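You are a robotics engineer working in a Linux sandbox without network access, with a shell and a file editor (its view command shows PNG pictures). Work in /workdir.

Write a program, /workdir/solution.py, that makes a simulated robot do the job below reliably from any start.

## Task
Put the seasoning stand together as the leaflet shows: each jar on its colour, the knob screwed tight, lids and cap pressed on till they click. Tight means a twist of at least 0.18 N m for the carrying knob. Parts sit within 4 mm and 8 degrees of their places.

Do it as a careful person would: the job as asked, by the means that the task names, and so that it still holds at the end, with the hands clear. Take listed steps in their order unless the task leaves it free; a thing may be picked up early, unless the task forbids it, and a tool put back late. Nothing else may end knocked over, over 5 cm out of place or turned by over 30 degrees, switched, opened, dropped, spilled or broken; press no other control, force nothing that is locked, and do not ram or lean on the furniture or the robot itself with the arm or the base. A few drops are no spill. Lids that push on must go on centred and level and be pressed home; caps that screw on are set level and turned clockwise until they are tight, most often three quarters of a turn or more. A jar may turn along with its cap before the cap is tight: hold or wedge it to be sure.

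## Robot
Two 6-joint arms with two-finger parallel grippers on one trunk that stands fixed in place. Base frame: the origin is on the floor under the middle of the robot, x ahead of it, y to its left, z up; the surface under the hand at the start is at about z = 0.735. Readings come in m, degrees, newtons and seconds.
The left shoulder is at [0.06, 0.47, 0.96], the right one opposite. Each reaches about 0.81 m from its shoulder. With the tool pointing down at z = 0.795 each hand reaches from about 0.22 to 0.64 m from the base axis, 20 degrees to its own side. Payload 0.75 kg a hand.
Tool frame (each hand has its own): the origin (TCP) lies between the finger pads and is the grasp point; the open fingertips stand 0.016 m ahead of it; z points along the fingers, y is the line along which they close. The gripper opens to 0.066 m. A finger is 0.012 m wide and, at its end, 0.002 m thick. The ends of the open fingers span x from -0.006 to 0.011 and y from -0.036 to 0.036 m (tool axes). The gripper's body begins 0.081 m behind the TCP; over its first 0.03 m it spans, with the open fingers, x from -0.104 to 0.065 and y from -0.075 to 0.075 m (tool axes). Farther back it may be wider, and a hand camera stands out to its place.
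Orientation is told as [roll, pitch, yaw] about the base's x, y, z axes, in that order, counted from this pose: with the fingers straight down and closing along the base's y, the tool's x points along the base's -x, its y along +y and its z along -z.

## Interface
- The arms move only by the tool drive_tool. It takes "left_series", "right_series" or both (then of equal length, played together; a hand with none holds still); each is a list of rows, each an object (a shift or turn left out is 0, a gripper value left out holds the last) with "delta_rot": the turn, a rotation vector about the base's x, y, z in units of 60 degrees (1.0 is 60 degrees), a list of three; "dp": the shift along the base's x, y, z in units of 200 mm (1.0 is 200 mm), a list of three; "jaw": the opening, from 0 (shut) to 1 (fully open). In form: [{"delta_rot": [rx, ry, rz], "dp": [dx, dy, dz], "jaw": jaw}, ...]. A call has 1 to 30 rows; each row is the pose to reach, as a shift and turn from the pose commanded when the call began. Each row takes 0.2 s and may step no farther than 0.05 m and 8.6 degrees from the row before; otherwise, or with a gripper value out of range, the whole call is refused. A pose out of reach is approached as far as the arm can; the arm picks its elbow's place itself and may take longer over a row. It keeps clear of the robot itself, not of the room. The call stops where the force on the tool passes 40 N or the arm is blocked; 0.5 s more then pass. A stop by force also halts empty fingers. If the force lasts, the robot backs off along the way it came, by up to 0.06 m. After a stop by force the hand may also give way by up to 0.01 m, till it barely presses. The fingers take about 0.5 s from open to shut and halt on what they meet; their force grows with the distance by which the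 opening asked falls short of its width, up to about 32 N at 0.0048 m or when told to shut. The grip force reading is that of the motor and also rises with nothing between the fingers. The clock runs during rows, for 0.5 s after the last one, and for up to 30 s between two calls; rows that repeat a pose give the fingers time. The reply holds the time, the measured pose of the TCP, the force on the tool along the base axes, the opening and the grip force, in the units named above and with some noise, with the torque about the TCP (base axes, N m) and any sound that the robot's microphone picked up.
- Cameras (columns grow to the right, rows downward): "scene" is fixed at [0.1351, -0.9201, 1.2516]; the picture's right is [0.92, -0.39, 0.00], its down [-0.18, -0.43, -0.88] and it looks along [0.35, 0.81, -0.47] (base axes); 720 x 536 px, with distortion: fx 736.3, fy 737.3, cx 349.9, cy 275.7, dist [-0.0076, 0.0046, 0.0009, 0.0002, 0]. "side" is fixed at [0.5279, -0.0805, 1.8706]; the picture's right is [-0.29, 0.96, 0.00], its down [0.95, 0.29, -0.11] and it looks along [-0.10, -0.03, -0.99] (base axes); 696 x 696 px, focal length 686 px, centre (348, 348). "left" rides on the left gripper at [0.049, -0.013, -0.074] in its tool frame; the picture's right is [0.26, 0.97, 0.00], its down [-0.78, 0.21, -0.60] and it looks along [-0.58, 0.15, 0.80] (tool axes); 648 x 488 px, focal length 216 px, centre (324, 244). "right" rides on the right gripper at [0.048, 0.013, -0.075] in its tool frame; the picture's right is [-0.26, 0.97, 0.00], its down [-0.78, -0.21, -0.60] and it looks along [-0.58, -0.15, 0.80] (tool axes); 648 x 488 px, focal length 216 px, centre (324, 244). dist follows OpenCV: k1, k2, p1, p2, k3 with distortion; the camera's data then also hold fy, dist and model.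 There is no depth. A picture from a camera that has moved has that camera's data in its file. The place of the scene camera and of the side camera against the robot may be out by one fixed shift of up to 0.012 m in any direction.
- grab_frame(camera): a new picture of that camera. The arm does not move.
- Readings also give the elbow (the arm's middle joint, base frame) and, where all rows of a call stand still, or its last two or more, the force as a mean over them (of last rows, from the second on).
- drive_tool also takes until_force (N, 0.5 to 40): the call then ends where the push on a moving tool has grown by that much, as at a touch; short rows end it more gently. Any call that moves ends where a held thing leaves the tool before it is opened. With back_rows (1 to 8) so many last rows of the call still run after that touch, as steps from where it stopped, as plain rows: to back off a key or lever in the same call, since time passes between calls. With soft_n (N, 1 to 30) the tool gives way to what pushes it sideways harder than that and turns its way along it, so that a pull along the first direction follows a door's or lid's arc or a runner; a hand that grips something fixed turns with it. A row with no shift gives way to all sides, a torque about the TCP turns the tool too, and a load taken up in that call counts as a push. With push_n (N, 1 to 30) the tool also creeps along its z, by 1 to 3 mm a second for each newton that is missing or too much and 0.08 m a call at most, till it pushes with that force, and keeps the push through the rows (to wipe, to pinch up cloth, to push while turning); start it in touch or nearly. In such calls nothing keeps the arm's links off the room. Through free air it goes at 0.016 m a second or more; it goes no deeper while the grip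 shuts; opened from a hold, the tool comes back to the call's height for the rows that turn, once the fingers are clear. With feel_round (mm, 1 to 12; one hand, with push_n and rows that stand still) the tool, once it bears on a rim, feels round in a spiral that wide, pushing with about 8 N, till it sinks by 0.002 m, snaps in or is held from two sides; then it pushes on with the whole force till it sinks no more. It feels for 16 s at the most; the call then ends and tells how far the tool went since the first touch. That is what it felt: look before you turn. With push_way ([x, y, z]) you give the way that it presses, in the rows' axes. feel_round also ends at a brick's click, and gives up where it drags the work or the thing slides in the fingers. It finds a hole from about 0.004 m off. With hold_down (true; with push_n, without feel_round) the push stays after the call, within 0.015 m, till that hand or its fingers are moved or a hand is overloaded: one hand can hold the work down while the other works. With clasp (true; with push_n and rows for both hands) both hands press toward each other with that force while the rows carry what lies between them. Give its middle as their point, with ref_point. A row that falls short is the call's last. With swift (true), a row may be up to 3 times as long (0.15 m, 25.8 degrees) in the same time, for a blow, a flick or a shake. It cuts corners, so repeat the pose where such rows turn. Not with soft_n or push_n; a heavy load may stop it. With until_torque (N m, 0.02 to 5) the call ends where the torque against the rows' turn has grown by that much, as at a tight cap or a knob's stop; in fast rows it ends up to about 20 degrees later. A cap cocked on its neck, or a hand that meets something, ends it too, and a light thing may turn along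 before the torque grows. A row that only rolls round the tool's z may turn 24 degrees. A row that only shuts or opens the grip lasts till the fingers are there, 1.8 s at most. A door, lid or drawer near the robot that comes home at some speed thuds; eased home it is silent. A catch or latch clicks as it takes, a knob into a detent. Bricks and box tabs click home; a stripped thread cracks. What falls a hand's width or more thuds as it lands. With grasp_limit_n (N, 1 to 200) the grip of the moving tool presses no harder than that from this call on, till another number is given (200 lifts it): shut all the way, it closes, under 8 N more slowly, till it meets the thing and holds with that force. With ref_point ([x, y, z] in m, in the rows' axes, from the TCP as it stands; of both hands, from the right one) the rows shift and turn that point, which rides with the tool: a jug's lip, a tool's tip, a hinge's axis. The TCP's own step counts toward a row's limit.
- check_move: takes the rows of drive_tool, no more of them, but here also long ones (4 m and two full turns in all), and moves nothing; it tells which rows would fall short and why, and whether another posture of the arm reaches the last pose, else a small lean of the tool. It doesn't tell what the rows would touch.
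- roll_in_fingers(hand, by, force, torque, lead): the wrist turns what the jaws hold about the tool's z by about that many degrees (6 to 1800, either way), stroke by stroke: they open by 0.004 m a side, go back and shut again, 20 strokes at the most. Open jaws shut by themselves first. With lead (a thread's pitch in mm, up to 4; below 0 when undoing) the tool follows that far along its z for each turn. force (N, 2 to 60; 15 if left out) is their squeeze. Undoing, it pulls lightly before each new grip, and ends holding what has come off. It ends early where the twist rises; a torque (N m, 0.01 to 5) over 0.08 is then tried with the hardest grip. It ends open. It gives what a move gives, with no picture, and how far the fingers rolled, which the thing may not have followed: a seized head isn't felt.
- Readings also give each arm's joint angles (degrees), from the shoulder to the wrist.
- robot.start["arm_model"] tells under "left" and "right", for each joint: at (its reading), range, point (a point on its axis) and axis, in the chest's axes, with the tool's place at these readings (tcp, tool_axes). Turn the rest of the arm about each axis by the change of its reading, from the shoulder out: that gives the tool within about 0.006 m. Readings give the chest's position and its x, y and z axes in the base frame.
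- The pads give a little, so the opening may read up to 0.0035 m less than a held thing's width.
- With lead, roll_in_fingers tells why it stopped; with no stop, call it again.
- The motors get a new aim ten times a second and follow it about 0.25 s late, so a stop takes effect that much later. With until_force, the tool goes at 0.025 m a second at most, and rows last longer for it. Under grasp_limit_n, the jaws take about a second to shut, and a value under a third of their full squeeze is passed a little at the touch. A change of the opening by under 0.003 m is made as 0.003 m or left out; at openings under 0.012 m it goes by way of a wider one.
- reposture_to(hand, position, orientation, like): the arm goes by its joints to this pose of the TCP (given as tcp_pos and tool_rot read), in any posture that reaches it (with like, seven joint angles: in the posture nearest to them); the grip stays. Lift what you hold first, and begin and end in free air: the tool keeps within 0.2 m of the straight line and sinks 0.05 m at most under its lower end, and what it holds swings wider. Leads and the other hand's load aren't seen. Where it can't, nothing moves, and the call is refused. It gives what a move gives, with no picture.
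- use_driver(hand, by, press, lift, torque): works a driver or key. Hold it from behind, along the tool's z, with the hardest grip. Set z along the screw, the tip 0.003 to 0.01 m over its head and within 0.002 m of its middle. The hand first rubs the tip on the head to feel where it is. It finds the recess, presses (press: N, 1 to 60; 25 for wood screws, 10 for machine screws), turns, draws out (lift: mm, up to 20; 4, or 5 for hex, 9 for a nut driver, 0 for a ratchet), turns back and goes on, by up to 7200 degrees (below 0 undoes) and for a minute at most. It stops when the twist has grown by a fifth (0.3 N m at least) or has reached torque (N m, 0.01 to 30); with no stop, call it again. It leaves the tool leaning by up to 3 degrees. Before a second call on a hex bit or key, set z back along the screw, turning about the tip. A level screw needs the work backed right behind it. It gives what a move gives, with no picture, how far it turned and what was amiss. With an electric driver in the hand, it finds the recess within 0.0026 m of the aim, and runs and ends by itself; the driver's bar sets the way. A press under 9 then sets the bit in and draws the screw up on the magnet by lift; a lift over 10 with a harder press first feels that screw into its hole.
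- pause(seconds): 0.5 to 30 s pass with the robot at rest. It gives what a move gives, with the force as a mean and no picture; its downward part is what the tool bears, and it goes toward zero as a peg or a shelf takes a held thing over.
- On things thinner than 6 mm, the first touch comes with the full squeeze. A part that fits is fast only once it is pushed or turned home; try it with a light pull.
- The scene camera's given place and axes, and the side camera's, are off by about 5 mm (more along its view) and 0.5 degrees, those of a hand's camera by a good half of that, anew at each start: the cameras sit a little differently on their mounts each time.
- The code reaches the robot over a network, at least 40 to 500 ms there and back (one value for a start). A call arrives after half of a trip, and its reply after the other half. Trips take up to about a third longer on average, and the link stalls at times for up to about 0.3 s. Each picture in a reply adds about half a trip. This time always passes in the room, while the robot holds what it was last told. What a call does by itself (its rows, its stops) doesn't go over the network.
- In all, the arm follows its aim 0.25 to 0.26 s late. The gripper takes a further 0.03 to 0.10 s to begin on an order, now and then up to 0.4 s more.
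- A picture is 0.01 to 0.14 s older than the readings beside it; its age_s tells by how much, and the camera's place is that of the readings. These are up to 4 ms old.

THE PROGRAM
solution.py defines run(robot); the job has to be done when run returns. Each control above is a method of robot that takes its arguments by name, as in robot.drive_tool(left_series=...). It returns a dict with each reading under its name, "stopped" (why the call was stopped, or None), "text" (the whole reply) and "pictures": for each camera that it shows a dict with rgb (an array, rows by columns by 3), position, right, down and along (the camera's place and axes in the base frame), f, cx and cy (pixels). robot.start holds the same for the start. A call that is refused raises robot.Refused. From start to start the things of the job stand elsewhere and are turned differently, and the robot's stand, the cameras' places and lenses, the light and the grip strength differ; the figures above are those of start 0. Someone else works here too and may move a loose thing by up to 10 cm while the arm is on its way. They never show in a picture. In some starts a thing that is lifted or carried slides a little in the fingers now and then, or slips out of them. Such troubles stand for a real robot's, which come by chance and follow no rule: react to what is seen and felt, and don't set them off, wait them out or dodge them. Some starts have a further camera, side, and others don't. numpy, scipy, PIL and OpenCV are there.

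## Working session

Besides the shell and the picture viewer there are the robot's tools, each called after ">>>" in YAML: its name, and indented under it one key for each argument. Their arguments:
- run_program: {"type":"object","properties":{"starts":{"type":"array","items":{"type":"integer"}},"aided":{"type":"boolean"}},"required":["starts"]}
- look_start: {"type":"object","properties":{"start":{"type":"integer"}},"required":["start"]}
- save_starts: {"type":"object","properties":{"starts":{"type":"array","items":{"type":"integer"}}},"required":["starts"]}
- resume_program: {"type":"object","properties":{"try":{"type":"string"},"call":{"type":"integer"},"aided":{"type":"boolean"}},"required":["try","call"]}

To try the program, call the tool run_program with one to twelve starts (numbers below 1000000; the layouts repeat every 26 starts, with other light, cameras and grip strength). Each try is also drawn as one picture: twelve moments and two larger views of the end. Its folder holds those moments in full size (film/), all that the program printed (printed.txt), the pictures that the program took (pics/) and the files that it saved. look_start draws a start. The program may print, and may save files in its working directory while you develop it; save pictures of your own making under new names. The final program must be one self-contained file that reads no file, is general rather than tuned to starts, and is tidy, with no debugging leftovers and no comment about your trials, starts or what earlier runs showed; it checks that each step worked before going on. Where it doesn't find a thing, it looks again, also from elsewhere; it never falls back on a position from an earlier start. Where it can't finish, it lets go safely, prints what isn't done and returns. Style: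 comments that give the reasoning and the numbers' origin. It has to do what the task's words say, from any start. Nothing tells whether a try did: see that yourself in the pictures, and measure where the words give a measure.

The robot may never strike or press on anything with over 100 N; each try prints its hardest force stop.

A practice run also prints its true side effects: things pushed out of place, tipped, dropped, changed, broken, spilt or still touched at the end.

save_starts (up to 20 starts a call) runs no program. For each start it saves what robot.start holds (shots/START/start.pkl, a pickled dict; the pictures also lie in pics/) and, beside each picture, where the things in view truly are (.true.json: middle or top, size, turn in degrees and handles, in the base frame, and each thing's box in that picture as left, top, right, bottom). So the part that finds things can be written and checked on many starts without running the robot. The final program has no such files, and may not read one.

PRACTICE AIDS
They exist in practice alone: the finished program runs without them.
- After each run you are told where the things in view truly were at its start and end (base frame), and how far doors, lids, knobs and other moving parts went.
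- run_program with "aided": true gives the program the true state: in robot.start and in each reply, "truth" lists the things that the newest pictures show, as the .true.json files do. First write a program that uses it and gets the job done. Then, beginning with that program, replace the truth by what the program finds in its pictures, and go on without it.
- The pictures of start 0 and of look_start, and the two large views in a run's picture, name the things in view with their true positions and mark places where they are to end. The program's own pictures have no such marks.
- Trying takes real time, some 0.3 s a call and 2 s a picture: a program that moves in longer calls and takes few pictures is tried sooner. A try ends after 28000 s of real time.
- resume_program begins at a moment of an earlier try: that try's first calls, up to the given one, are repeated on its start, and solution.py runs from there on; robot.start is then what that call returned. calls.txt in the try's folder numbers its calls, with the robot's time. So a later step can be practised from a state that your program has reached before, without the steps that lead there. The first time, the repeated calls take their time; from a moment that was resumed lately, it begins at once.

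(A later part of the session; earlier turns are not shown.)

View /workdir/v/a.png

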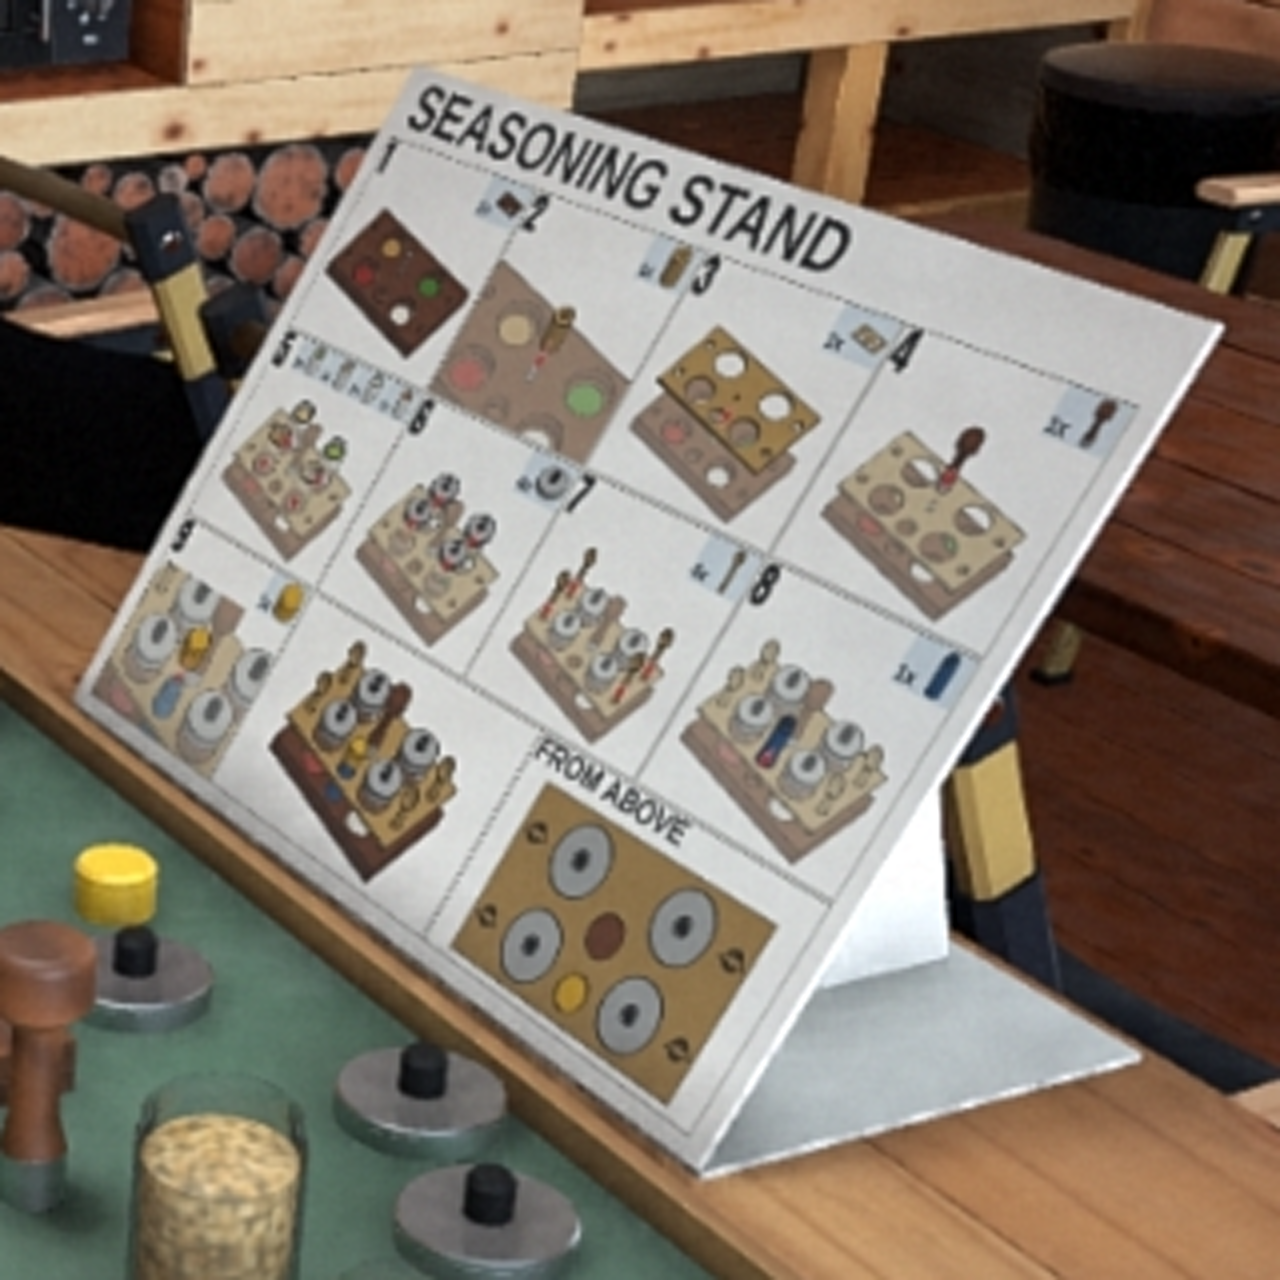

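View /workdir/v/b.png

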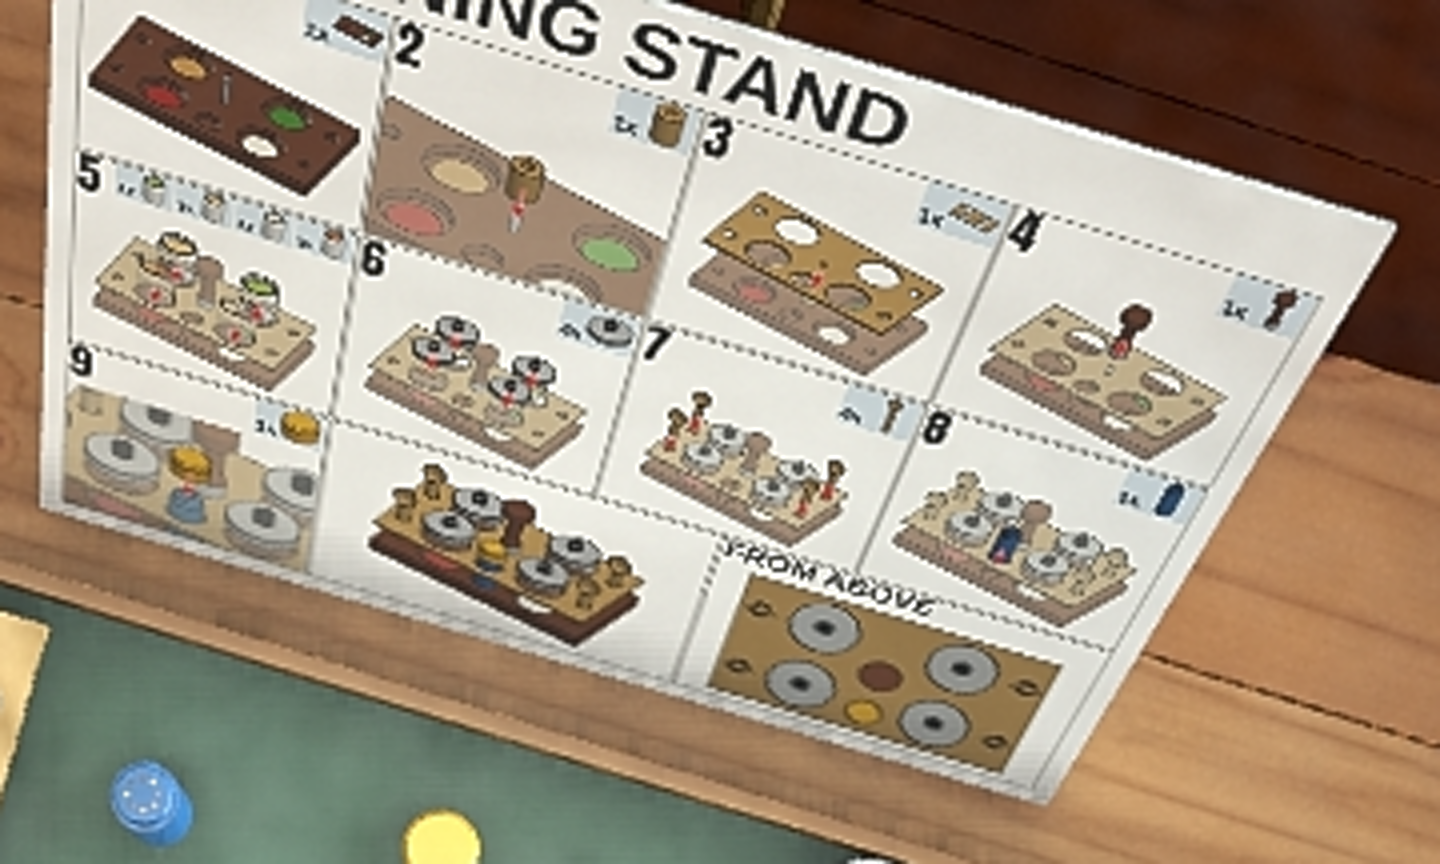

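View /workdir/v/c.png

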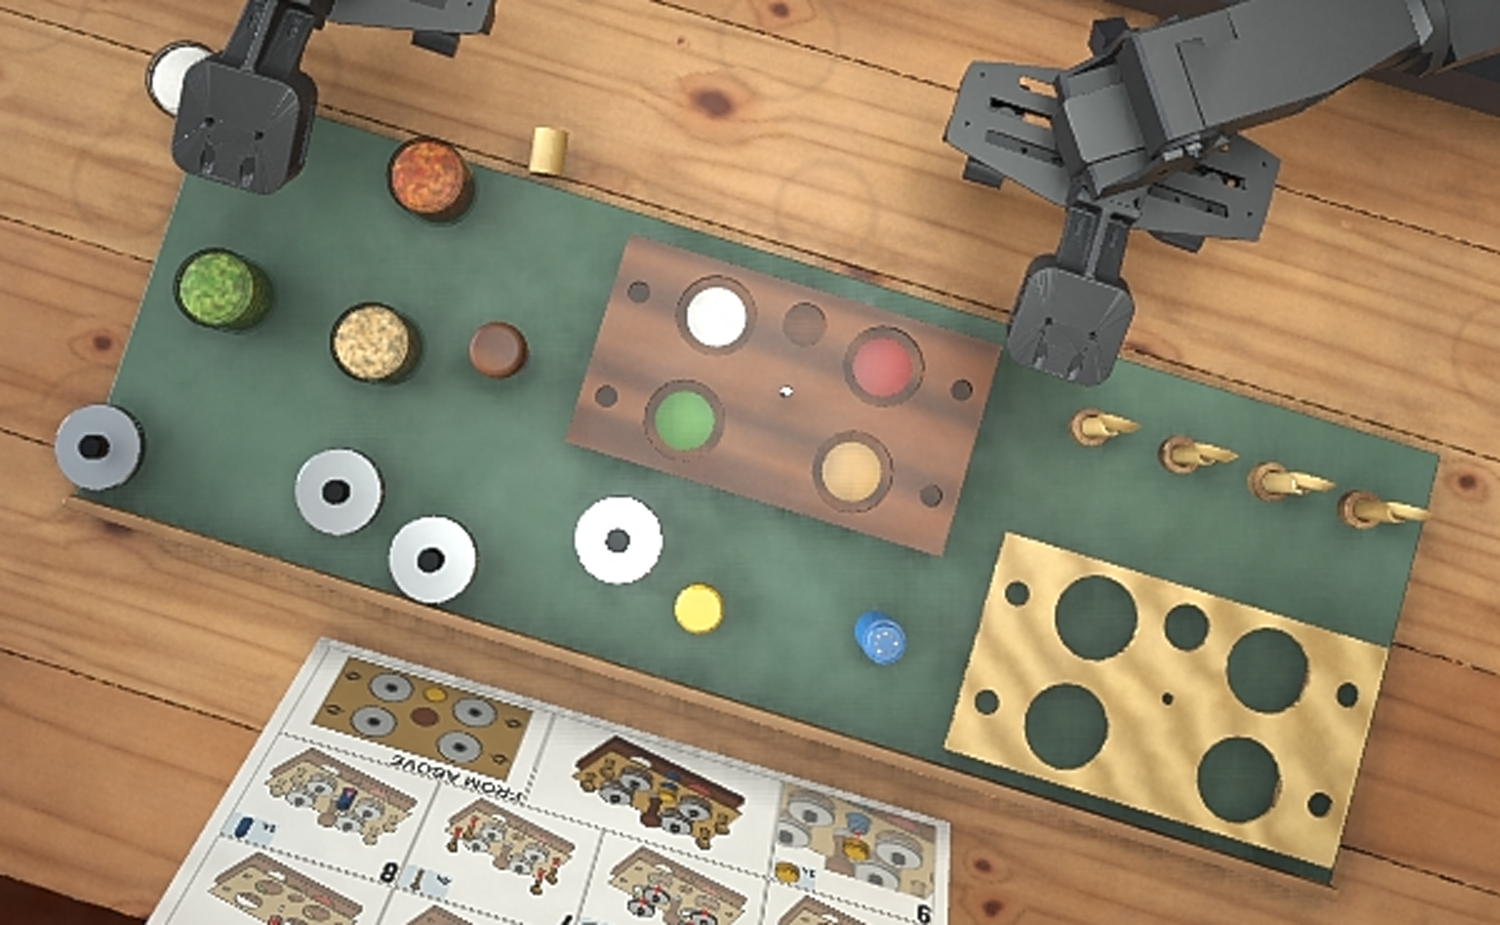

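```bash
cd /workdir; python3 -c "
import pickle, cv2, numpy as np, json,glob
for s in range(26):
    T={}
    for f in glob.glob(f'shots/{s}/pics/*.true.json'):
        for t in json.load(open(f))['things']:
            T[(t['name'],tuple(t['centre']))]=t
    print('--',s, len(T))
    for k in sorted(T):
        t=T[k]
        extra={a:b for a,b in t.items() if a not in('name','centre','size','yaw','tilt','foot_top_z','box')}
        if s<3 or 'spacer' in k[0] or 'plate' in k[0] or t['tilt']!=0: print('  ',t['name'],t['centre'],t['size'],t['yaw'],t['tilt'],t['foot_top_z'],extra)
"
cat > lib0.py <<'E'
import pickle, cv2, numpy as np, json,glob
def load(s): return pickle.load(open(f'/workdir/shots/{s}/start.pkl','rb'))
def truth(s):
    T={}
    for f in glob.glob(f'/workdir/shots/{s}/pics/*.true.json'):
        for t in json.load(open(f))['things']:
            T[(t['name'],tuple(t['centre']))]=t
    return [T[k] for k in sorted(T)]
def proj(p,X):
    d=np.asarray(X,float)-p['position']
    x=d@p['right'];y=d@p['down'];z=d@p['along']
    x=x/z;y=y/z
    if 'dist' in p:
        k1,k2,p1,p2,k3=p['dist'];r=x*x+y*y;g=1+k1*r+k2*r*r+k3*r**3
        x,y=x*g+2*p1*x*y+p2*(r+2*x*x),y*g+p1*(r+2*y*y)+2*p2*x*y
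    return np.stack([p['f']*x+p['cx'],p.get('fy',p['f'])*y+p['cy']],-1)
def ortho(p,z,x0=0.25,x1=0.8,y0=-0.6,y1=0.6,res=0.001):
    xs=np.arange(x1,x0,-res);ys=np.arange(y1,y0,-res)
    X=np.stack(list(np.meshgrid(xs,ys,indexing='ij'))+[np.full((len(xs),len(ys)),z)],-1)
    uv=proj(p,X).astype(np.float32)
    return cv2.remap(np.ascontiguousarray(p['rgb'][...,::-1]),uv[...,0],uv[...,1],cv2.INTER_CUBIC)
E
python3 -c "
from lib0 import *
ims=[]
for s in range(26):
    d=load(s); im=ortho(d['pictures']['side'],0.76,0.3,0.75,res=0.0015); cv2.putText(im,str(s),(5,25),0,1,(0,0,255),2); ims.append(im)
ims+=[ims[0]*0]*4
for k in range(3):
    cv2.imwrite(f'v/o{k}.png',np.vstack([np.hstack(ims[k*10+2*i:k*10+2*i+2]) for i in range(5)]))
"
```

```text
-- 0 16
   bamboo guard plate [0.595, 0.229, 0.763] [0.25, 0.14, 0.005] -90.0 0 [0.761, 0.766] {}
   bamboo spacer [0.375, -0.25, 0.745] [0.022, 0.022, 0.03] -82.0 90 [0.731, 0.76] {}
   bamboo spoon [0.445, 0.139, 0.796] [0.026, 0.012, 0.103] -90.0 0 [0.745, 0.848] {}
   bamboo spoon [0.445, 0.199, 0.796] [0.026, 0.012, 0.103] -90.0 0 [0.745, 0.848] {}
   bamboo spoon [0.445, 0.259, 0.796] [0.026, 0.012, 0.103] -90.0 0 [0.745, 0.848] {}
   bamboo spoon [0.445, 0.319, 0.796] [0.026, 0.012, 0.103] -90.0 0 [0.745, 0.848] {}
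   carrying knob [0.51, -0.231, 0.79] [0.034, 0.034, 0.09] -90.0 0 [0.745, 0.835] {}
   chilli jar [0.419, -0.31, 0.78] [0.05, 0.05, 0.07] -52.0 0 [0.745, 0.815] {}
   jar lid [0.602, -0.13, 0.757] [0.056, 0.056, 0.025] -179.0 0 [0.745, 0.77] {}
   jar lid [0.625, -0.311, 0.757] [0.056, 0.056, 0.025] -90.0 0 [0.745, 0.77] {}
   jar lid [0.643, -0.468, 0.757] [0.056, 0.056, 0.025] -154.0 0 [0.745, 0.77] {}
   jar lid [0.648, -0.24, 0.757] [0.056, 0.056, 0.025] -89.0 0 [0.745, 0.77] {}
   peanut jar [0.528, -0.311, 0.78] [0.05, 0.05, 0.07] -90.0 0 [0.745, 0.815] {}
   pickle jar [0.524, -0.414, 0.78] [0.05, 0.05, 0.07] -74.0 0 [0.745, 0.815] {}
   sugar jar [0.405, -0.473, 0.78] [0.05, 0.05, 0.07] 106.0 0 [0.745, 0.815] {}
   toothpick pot [0.61, 0.044, 0.78] [0.026, 0.025, 0.07] -162.0 0 [0.745, 0.815] {}
-- 1 16
   bamboo guard plate [0.595, 0.229, 0.763] [0.25, 0.14, 0.005] -90.0 0 [0.761, 0.766] {}
   bamboo spacer [0.362, -0.197, 0.75] [0.022, 0.022, 0.03] -116.0 0 [0.735, 0.765] {}
   bamboo spoon [0.445, 0.139, 0.796] [0.026, 0.012, 0.103] -90.0 0 [0.745, 0.848] {}
   bamboo spoon [0.445, 0.199, 0.796] [0.026, 0.012, 0.103] -90.0 0 [0.745, 0.848] {}
   bamboo spoon [0.445, 0.259, 0.796] [0.026, 0.012, 0.103] -90.0 0 [0.745, 0.848] {}
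   bamboo spoon [0.445, 0.319, 0.796] [0.026, 0.012, 0.103] -90.0 0 [0.745, 0.848] {}
   carrying knob [0.51, -0.231, 0.79] [0.034, 0.034, 0.09] -90.0 0 [0.745, 0.835] {}
   chilli jar [0.364, -0.262, 0.77] [0.05, 0.05, 0.07] 75.0 0 [0.735, 0.805] {}
   jar lid [0.624, -0.234, 0.757] [0.056, 0.056, 0.025] -157.0 0 [0.745, 0.77] {}
   jar lid [0.625, -0.311, 0.757] [0.056, 0.056, 0.025] -90.0 0 [0.745, 0.77] {}
   jar lid [0.634, -0.454, 0.757] [0.056, 0.056, 0.025] -115.0 0 [0.745, 0.77] {}
   jar lid [0.643, -0.126, 0.757] [0.056, 0.056, 0.025] 10.0 0 [0.745, 0.77] {}
   peanut jar [0.528, -0.311, 0.78] [0.05, 0.05, 0.07] -90.0 0 [0.745, 0.815] {}
   pickle jar [0.543, -0.403, 0.78] [0.05, 0.05, 0.07] -154.0 0 [0.745, 0.815] {}
   sugar jar [0.443, -0.444, 0.78] [0.05, 0.05, 0.07] -144.0 0 [0.745, 0.815] {}
   toothpick pot [0.66, 0.057, 0.78] [0.026, 0.025, 0.07] -99.0 0 [0.745, 0.815] {}
-- 2 16
   bamboo guard plate [0.595, 0.329, 0.763] [0.25, 0.14, 0.005] -90.0 0 [0.761, 0.766] {}
   bamboo spacer [0.377, -0.146, 0.75] [0.022, 0.022, 0.03] 29.0 0 [0.735, 0.765] {}
   bamboo spoon [0.445, 0.239, 0.796] [0.026, 0.012, 0.103] -90.0 0 [0.745, 0.848] {}
   bamboo spoon [0.445, 0.299, 0.796] [0.026, 0.012, 0.103] -90.0 0 [0.745, 0.848] {}
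   bamboo spoon [0.445, 0.359, 0.796] [0.026, 0.012, 0.103] -90.0 0 [0.745, 0.848] {}
   bamboo spoon [0.445, 0.419, 0.796] [0.026, 0.012, 0.103] -90.0 0 [0.745, 0.848] {}
   carrying knob [0.51, -0.131, 0.79] [0.034, 0.034, 0.09] -90.0 0 [0.745, 0.835] {}
   chilli jar [0.422, -0.211, 0.78] [0.05, 0.05, 0.07] -21.0 0 [0.745, 0.815] {}
   jar lid [0.602, -0.038, 0.757] [0.056, 0.056, 0.025] -176.0 0 [0.745, 0.77] {}
   jar lid [0.623, -0.364, 0.757] [0.056, 0.056, 0.025] -136.0 0 [0.745, 0.77] {}
   jar lid [0.625, -0.211, 0.757] [0.056, 0.056, 0.025] -90.0 0 [0.745, 0.77] {}
   jar lid [0.625, -0.121, 0.757] [0.056, 0.056, 0.025] -90.0 0 [0.745, 0.77] {}
   peanut jar [0.553, -0.197, 0.78] [0.05, 0.05, 0.07] 160.0 0 [0.745, 0.815] {}
   pickle jar [0.539, -0.332, 0.78] [0.05, 0.05, 0.07] -161.0 0 [0.745, 0.815] {}
   sugar jar [0.33, -0.338, 0.76] [0.05, 0.05, 0.07] -95.0 90 [0.733, 0.788] {}
   toothpick pot [0.597, 0.09, 0.78] [0.026, 0.025, 0.07] -74.0 0 [0.745, 0.815] {}
-- 3 16
   bamboo guard plate [0.595, 0.229, 0.763] [0.25, 0.14, 0.005] -90.0 0 [0.761, 0.766] {}
   bamboo spacer [0.539, -0.298, 0.76] [0.022, 0.022, 0.03] 65.0 0 [0.745, 0.775] {}
   carrying knob [0.55, -0.235, 0.76] [0.034, 0.034, 0.09] -166.0 85 [0.739, 0.781] {}
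-- 4 16
   bamboo guard plate [0.595, 0.229, 0.763] [0.25, 0.14, 0.005] -90.0 0 [0.761, 0.766] {}
   bamboo spacer [0.368, -0.231, 0.745] [0.022, 0.022, 0.03] 86.0 90 [0.731, 0.76] {}
   sugar jar [0.446, -0.543, 0.76] [0.05, 0.05, 0.07] 179.0 90 [0.73, 0.789] {}
-- 5 16
   bamboo guard plate [0.595, 0.229, 0.763] [0.25, 0.14, 0.005] -90.0 0 [0.761, 0.766] {}
   bamboo spacer [0.491, -0.22, 0.76] [0.022, 0.022, 0.03] 40.0 0 [0.745, 0.775] {}
   carrying knob [0.559, -0.225, 0.76] [0.034, 0.034, 0.09] 128.0 85 [0.739, 0.781] {}
-- 6 16
   bamboo guard plate [0.595, 0.229, 0.763] [0.25, 0.14, 0.005] -90.0 0 [0.761, 0.766] {}
   bamboo spacer [0.509, -0.352, 0.76] [0.022, 0.022, 0.03] -95.0 0 [0.745, 0.775] {}
   carrying knob [0.53, -0.242, 0.76] [0.034, 0.034, 0.09] -136.0 85 [0.739, 0.781] {}
   jar lid [0.62, -0.481, 0.756] [0.056, 0.056, 0.025] -71.0 21 [0.732, 0.781] {}
   peanut jar [0.325, -0.217, 0.76] [0.05, 0.05, 0.07] 80.0 90 [0.73, 0.789] {}
-- 7 16
   bamboo guard plate [0.595, 0.429, 0.763] [0.25, 0.14, 0.005] -90.0 0 [0.761, 0.766] {}
   bamboo spacer [0.342, -0.016, 0.75] [0.022, 0.022, 0.03] 13.0 0 [0.735, 0.765] {}
   sugar jar [0.448, -0.304, 0.774] [0.05, 0.05, 0.07] -59.0 14 [0.732, 0.816] {}
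-- 8 16
   bamboo guard plate [0.595, 0.229, 0.763] [0.25, 0.14, 0.005] -90.0 0 [0.761, 0.766] {}
   bamboo spacer [0.448, -0.234, 0.76] [0.022, 0.022, 0.03] -4.0 0 [0.745, 0.775] {}
   peanut jar [0.326, -0.224, 0.76] [0.05, 0.05, 0.07] -96.0 90 [0.73, 0.789] {}
-- 9 16
   bamboo guard plate [0.595, 0.179, 0.763] [0.25, 0.14, 0.005] -90.0 0 [0.761, 0.766] {}
   bamboo spacer [0.411, -0.256, 0.76] [0.022, 0.022, 0.03] -168.0 0 [0.745, 0.775] {}
   sugar jar [0.474, -0.591, 0.76] [0.05, 0.05, 0.07] -3.0 90 [0.725, 0.794] {}
-- 10 16
   bamboo guard plate [0.595, 0.279, 0.763] [0.25, 0.14, 0.005] -90.0 0 [0.761, 0.766] {}
   bamboo spacer [0.377, -0.173, 0.75] [0.022, 0.022, 0.03] 110.0 0 [0.735, 0.765] {}
   carrying knob [0.538, -0.178, 0.76] [0.034, 0.034, 0.09] 148.0 84 [0.733, 0.786] {}
   sugar jar [0.474, -0.454, 0.774] [0.05, 0.05, 0.07] -173.0 13 [0.734, 0.815] {}
-- 11 16
   bamboo guard plate [0.595, 0.229, 0.763] [0.25, 0.14, 0.005] -90.0 0 [0.761, 0.766] {}
   bamboo spacer [0.375, -0.237, 0.745] [0.022, 0.022, 0.03] -94.0 90 [0.731, 0.76] {}
   carrying knob [0.516, -0.249, 0.76] [0.034, 0.034, 0.09] -90.0 85 [0.739, 0.781] {}
-- 12 16
   bamboo guard plate [0.595, 0.229, 0.763] [0.25, 0.14, 0.005] -90.0 0 [0.761, 0.766] {}
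   bamboo spacer [0.487, -0.224, 0.76] [0.022, 0.022, 0.03] 2.0 0 [0.745, 0.775] {}
   carrying knob [0.554, -0.223, 0.76] [0.034, 0.034, 0.09] -127.0 85 [0.739, 0.781] {}
   chilli jar [0.337, -0.267, 0.76] [0.05, 0.05, 0.07] -87.0 90 [0.726, 0.794] {}
-- 13 16
   bamboo guard plate [0.645, 0.179, 0.763] [0.25, 0.14, 0.005] -90.0 0 [0.761, 0.766] {}
   bamboo spacer [0.394, -0.273, 0.75] [0.022, 0.022, 0.03] 110.0 0 [0.735, 0.765] {}
   carrying knob [0.582, -0.283, 0.76] [0.034, 0.034, 0.09] 11.0 85 [0.739, 0.781] {}
   jar lid [0.644, -0.532, 0.756] [0.056, 0.056, 0.025] -16.0 20 [0.732, 0.78] {}
-- 14 16
   bamboo guard plate [0.595, 0.279, 0.763] [0.25, 0.14, 0.005] -90.0 0 [0.761, 0.766] {}
   bamboo spacer [0.44, -0.178, 0.76] [0.022, 0.022, 0.03] -90.0 0 [0.745, 0.775] {}
   carrying knob [0.534, -0.169, 0.76] [0.034, 0.034, 0.09] -24.0 85 [0.739, 0.781] {}
   chilli jar [0.324, -0.208, 0.76] [0.05, 0.05, 0.07] 83.0 90 [0.731, 0.789] {}
   jar lid [0.519, -0.435, 0.755] [0.056, 0.056, 0.025] -155.0 17 [0.732, 0.778] {}
-- 15 16
   bamboo guard plate [0.595, 0.279, 0.763] [0.25, 0.14, 0.005] -90.0 0 [0.761, 0.766] {}
   bamboo spacer [0.403, -0.17, 0.76] [0.022, 0.022, 0.03] -30.0 0 [0.745, 0.775] {}
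   carrying knob [0.53, -0.183, 0.76] [0.034, 0.034, 0.09] -23.0 84 [0.733, 0.786] {}
   chilli jar [0.327, -0.271, 0.76] [0.05, 0.05, 0.07] 89.0 90 [0.73, 0.789] {}
   sugar jar [0.333, -0.368, 0.76] [0.05, 0.05, 0.07] -95.0 90 [0.726, 0.794] {}
-- 16 16
   bamboo guard plate [0.595, 0.229, 0.763] [0.25, 0.14, 0.005] -90.0 0 [0.761, 0.766] {}
   bamboo spacer [0.457, -0.219, 0.76] [0.022, 0.022, 0.03] 66.0 0 [0.745, 0.775] {}
   carrying knob [0.535, -0.237, 0.76] [0.034, 0.034, 0.09] 56.0 85 [0.739, 0.781] {}
   jar lid [0.639, -0.484, 0.756] [0.056, 0.056, 0.025] 134.0 19 [0.731, 0.78] {}
   sugar jar [0.425, -0.544, 0.76] [0.05, 0.05, 0.07] -174.0 90 [0.725, 0.794] {}
-- 17 16
   bamboo guard plate [0.595, 0.229, 0.763] [0.25, 0.14, 0.005] -90.0 0 [0.761, 0.766] {}
   bamboo spacer [0.369, -0.24, 0.75] [0.022, 0.022, 0.03] 7.0 0 [0.735, 0.765] {}
   carrying knob [0.559, -0.235, 0.76] [0.034, 0.034, 0.09] -13.0 84 [0.733, 0.786] {}
   chilli jar [0.332, -0.325, 0.76] [0.05, 0.05, 0.07] -93.0 90 [0.725, 0.794] {}
   sugar jar [0.437, -0.503, 0.774] [0.05, 0.05, 0.07] 132.0 14 [0.732, 0.817] {}
-- 18 16
   bamboo guard plate [0.595, 0.179, 0.763] [0.25, 0.14, 0.005] -90.0 0 [0.761, 0.766] {}
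   bamboo spacer [0.367, -0.24, 0.75] [0.022, 0.022, 0.03] -180.0 0 [0.735, 0.765] {}
   carrying knob [0.522, -0.29, 0.76] [0.034, 0.034, 0.09] 139.0 85 [0.739, 0.781] {}
   jar lid [0.558, -0.532, 0.756] [0.056, 0.056, 0.025] 96.0 20 [0.734, 0.778] {}
-- 19 16
   bamboo guard plate [0.595, 0.179, 0.763] [0.25, 0.14, 0.005] -90.0 0 [0.761, 0.766] {}
   bamboo spacer [0.352, -0.267, 0.75] [0.022, 0.022, 0.03] 10.0 0 [0.735, 0.765] {}
   carrying knob [0.52, -0.275, 0.76] [0.034, 0.034, 0.09] -155.0 85 [0.739, 0.781] {}
-- 20 16
   bamboo guard plate [0.595, 0.229, 0.763] [0.25, 0.14, 0.005] -90.0 0 [0.761, 0.766] {}
   bamboo spacer [0.363, -0.24, 0.75] [0.022, 0.022, 0.03] -101.0 0 [0.735, 0.765] {}
-- 21 16
   bamboo guard plate [0.595, 0.229, 0.763] [0.25, 0.14, 0.005] -90.0 0 [0.761, 0.766] {}
   bamboo spacer [0.5, -0.377, 0.76] [0.022, 0.022, 0.03] 155.0 0 [0.745, 0.775] {}
   sugar jar [0.418, -0.532, 0.76] [0.05, 0.05, 0.07] 178.0 90 [0.73, 0.789] {}
-- 22 16
   bamboo guard plate [0.595, 0.229, 0.763] [0.25, 0.14, 0.005] -90.0 0 [0.761, 0.766] {}
   bamboo spacer [0.43, -0.249, 0.76] [0.022, 0.022, 0.03] 141.0 0 [0.745, 0.775] {}
   carrying knob [0.553, -0.244, 0.76] [0.034, 0.034, 0.09] -5.0 85 [0.739, 0.781] {}
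-- 23 16
   bamboo guard plate [0.595, 0.229, 0.763] [0.25, 0.14, 0.005] -90.0 0 [0.761, 0.766] {}
   bamboo spacer [0.381, -0.24, 0.75] [0.022, 0.022, 0.03] -145.0 0 [0.735, 0.765] {}
   carrying knob [0.559, -0.232, 0.76] [0.034, 0.034, 0.09] 110.0 85 [0.739, 0.781] {}
   sugar jar [0.431, -0.542, 0.76] [0.05, 0.05, 0.07] 3.0 90 [0.732, 0.788] {}
-- 24 16
   bamboo guard plate [0.595, 0.229, 0.763] [0.25, 0.14, 0.005] -90.0 0 [0.761, 0.766] {}
   bamboo spacer [0.343, -0.22, 0.75] [0.022, 0.022, 0.03] -2.0 0 [0.735, 0.765] {}
   chilli jar [0.365, -0.287, 0.774] [0.05, 0.05, 0.07] -1.0 11 [0.734, 0.813] {}
-- 25 16
   bamboo guard plate [0.595, 0.229, 0.763] [0.25, 0.14, 0.005] -90.0 0 [0.761, 0.766] {}
   bamboo spacer [0.4, -0.23, 0.76] [0.022, 0.022, 0.03] 133.0 0 [0.745, 0.775] {}
```

View /workdir/v/o0.png

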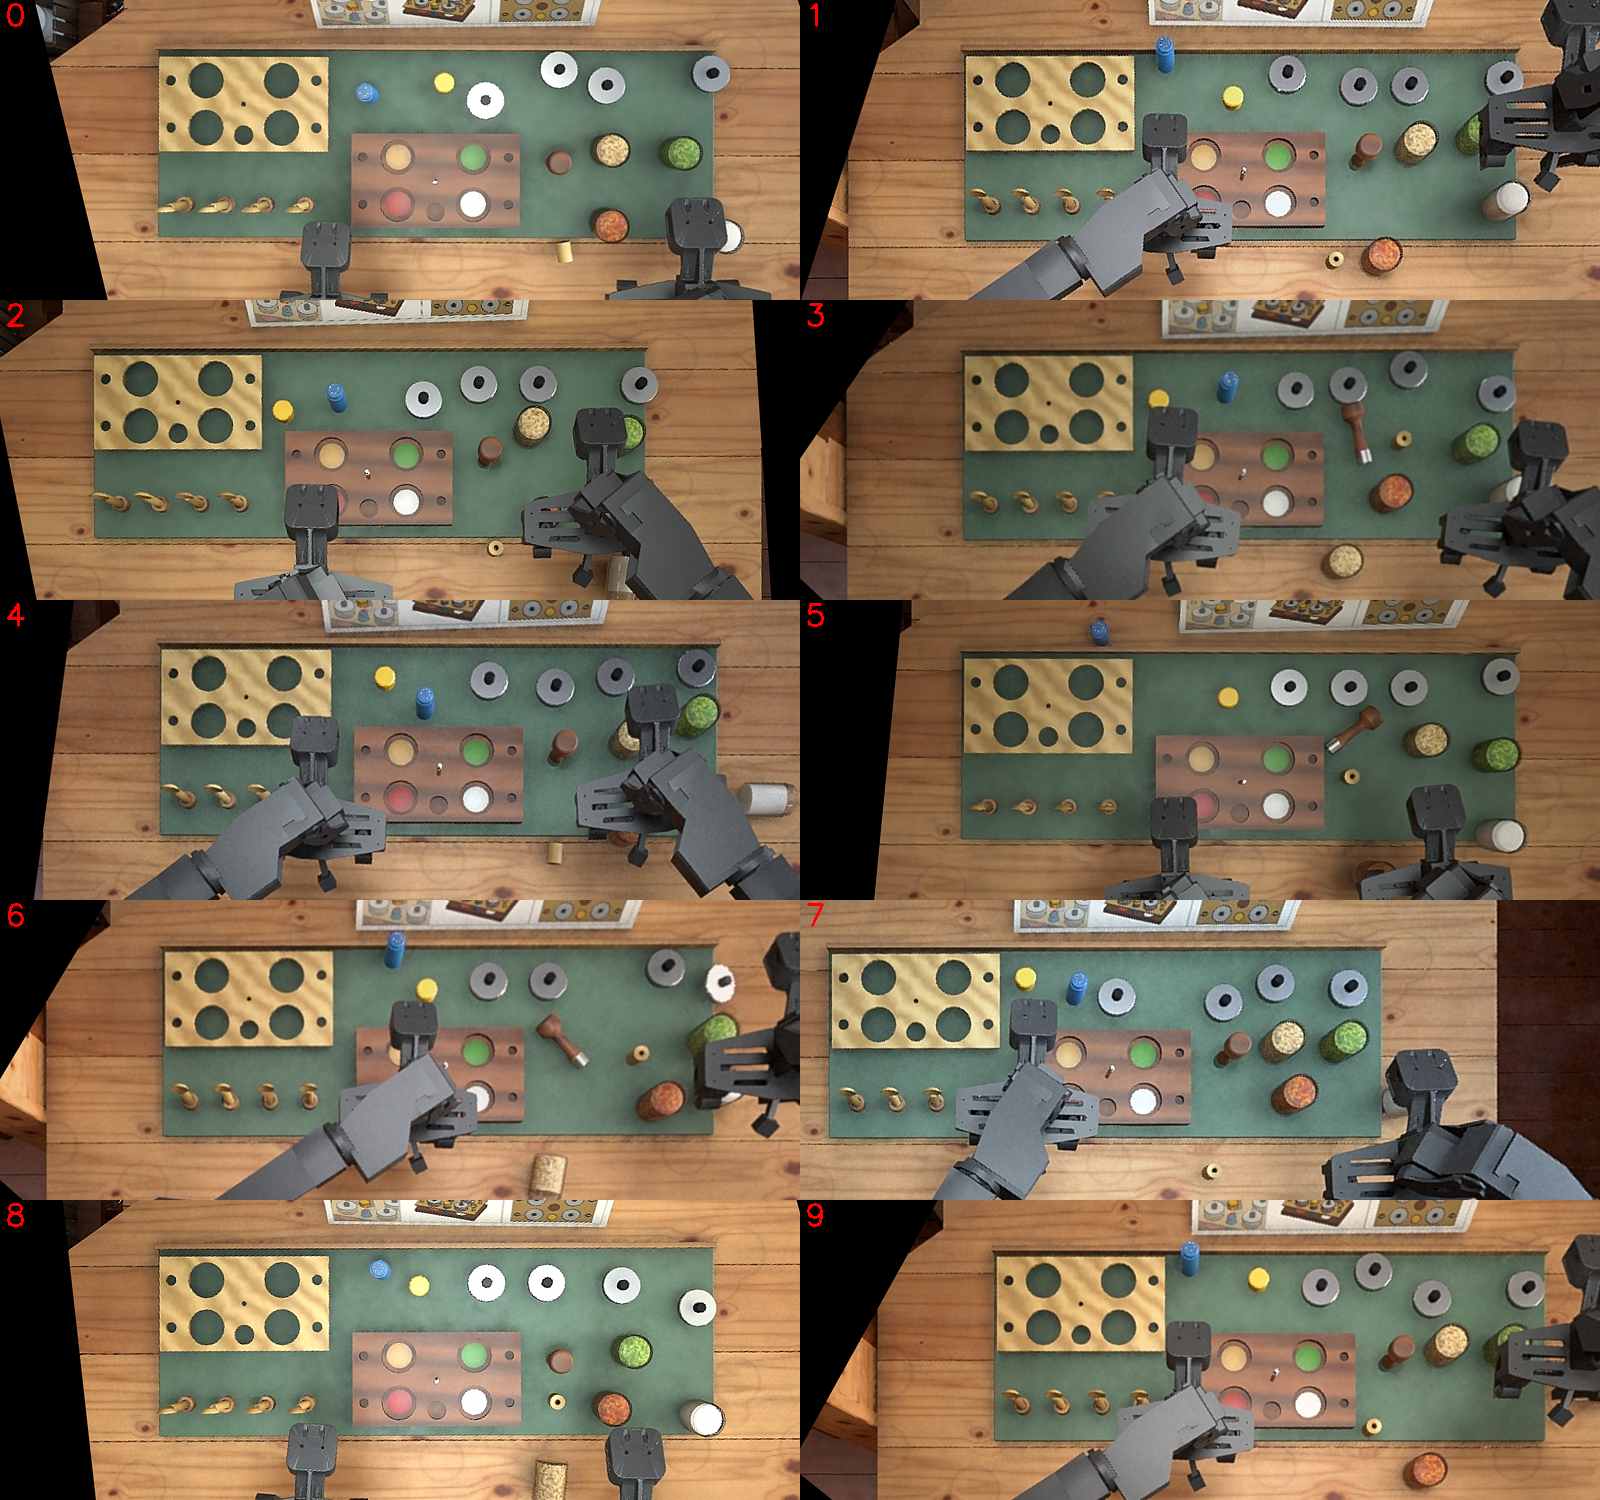

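View /workdir/v/o1.png

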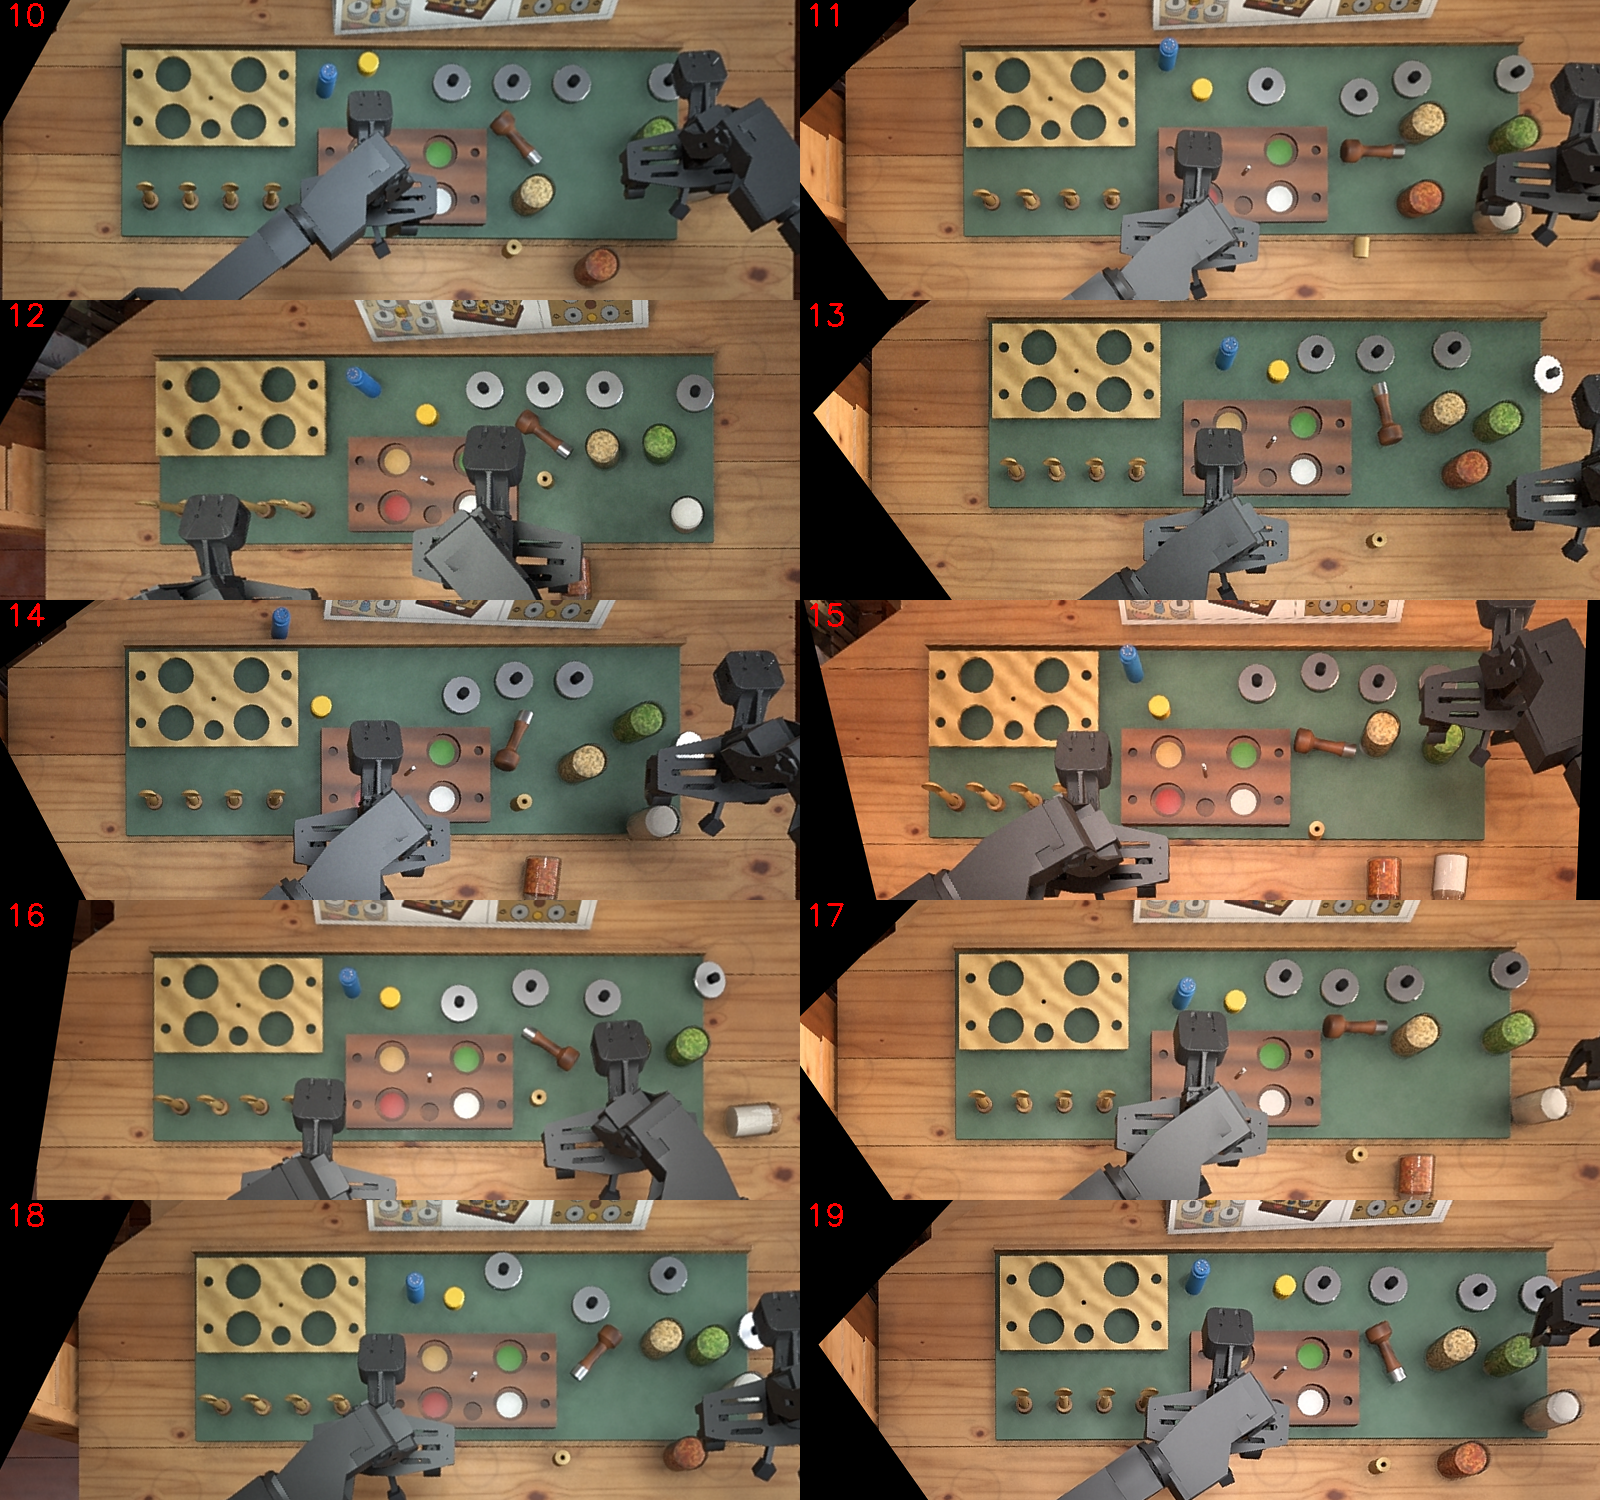

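View /workdir/v/o2.png

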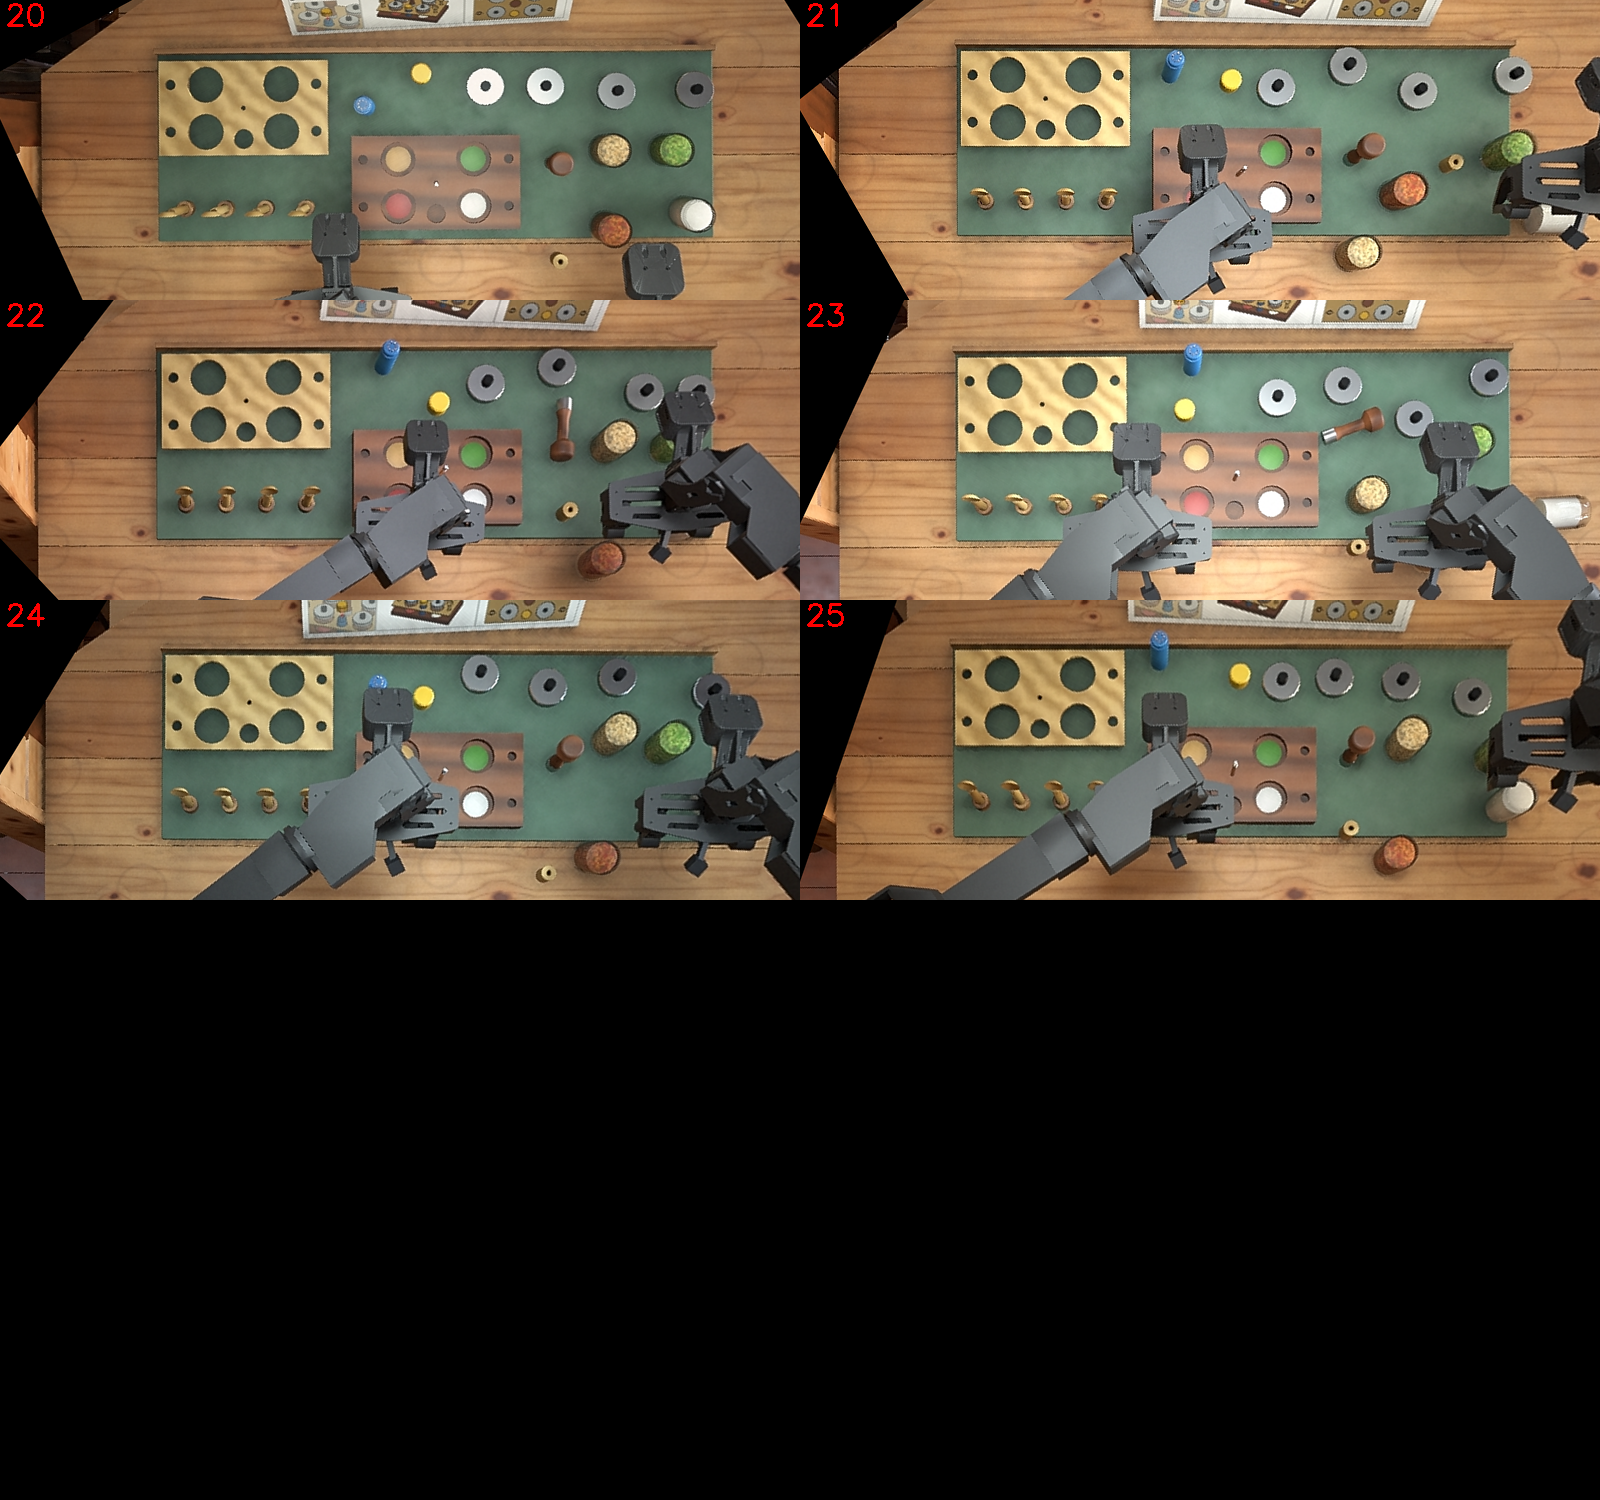

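>>> save_starts:
  starts: [26,27,28,29,1003,2004,30005,400006,77777,123456]

```text
shots/26: start.pkl, pics/000_scene.true.json, pics/000_right.true.json, pics/000_left.true.json, pics/000_side.true.json
shots/27: start.pkl, pics/000_scene.true.json, pics/000_right.true.json, pics/000_left.true.json, pics/000_side.true.json
shots/28: start.pkl, pics/000_scene.true.json, pics/000_right.true.json, pics/000_left.true.json, pics/000_side.true.json
shots/29: start.pkl, pics/000_scene.true.json, pics/000_right.true.json, pics/000_left.true.json, pics/000_side.true.json
shots/1003: start.pkl, pics/000_scene.true.json, pics/000_right.true.json, pics/000_left.true.json, pics/000_side.true.json
shots/2004: start.pkl, pics/000_scene.true.json, pics/000_right.true.json, pics/000_left.true.json, pics/000_side.true.json
shots/30005: start.pkl, pics/000_scene.true.json, pics/000_right.true.json, pics/000_left.true.json, pics/000_side.true.json
shots/400006: start.pkl, pics/000_scene.true.json, pics/000_right.true.json, pics/000_left.true.json, pics/000_side.true.json
shots/77777: start.pkl, pics/000_scene.true.json, pics/000_right.true.json, pics/000_left.true.json, pics/000_side.true.json
shots/123456: start.pkl, pics/000_scene.true.json, pics/000_right.true.json, pics/000_left.true.json, pics/000_side.true.json
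```

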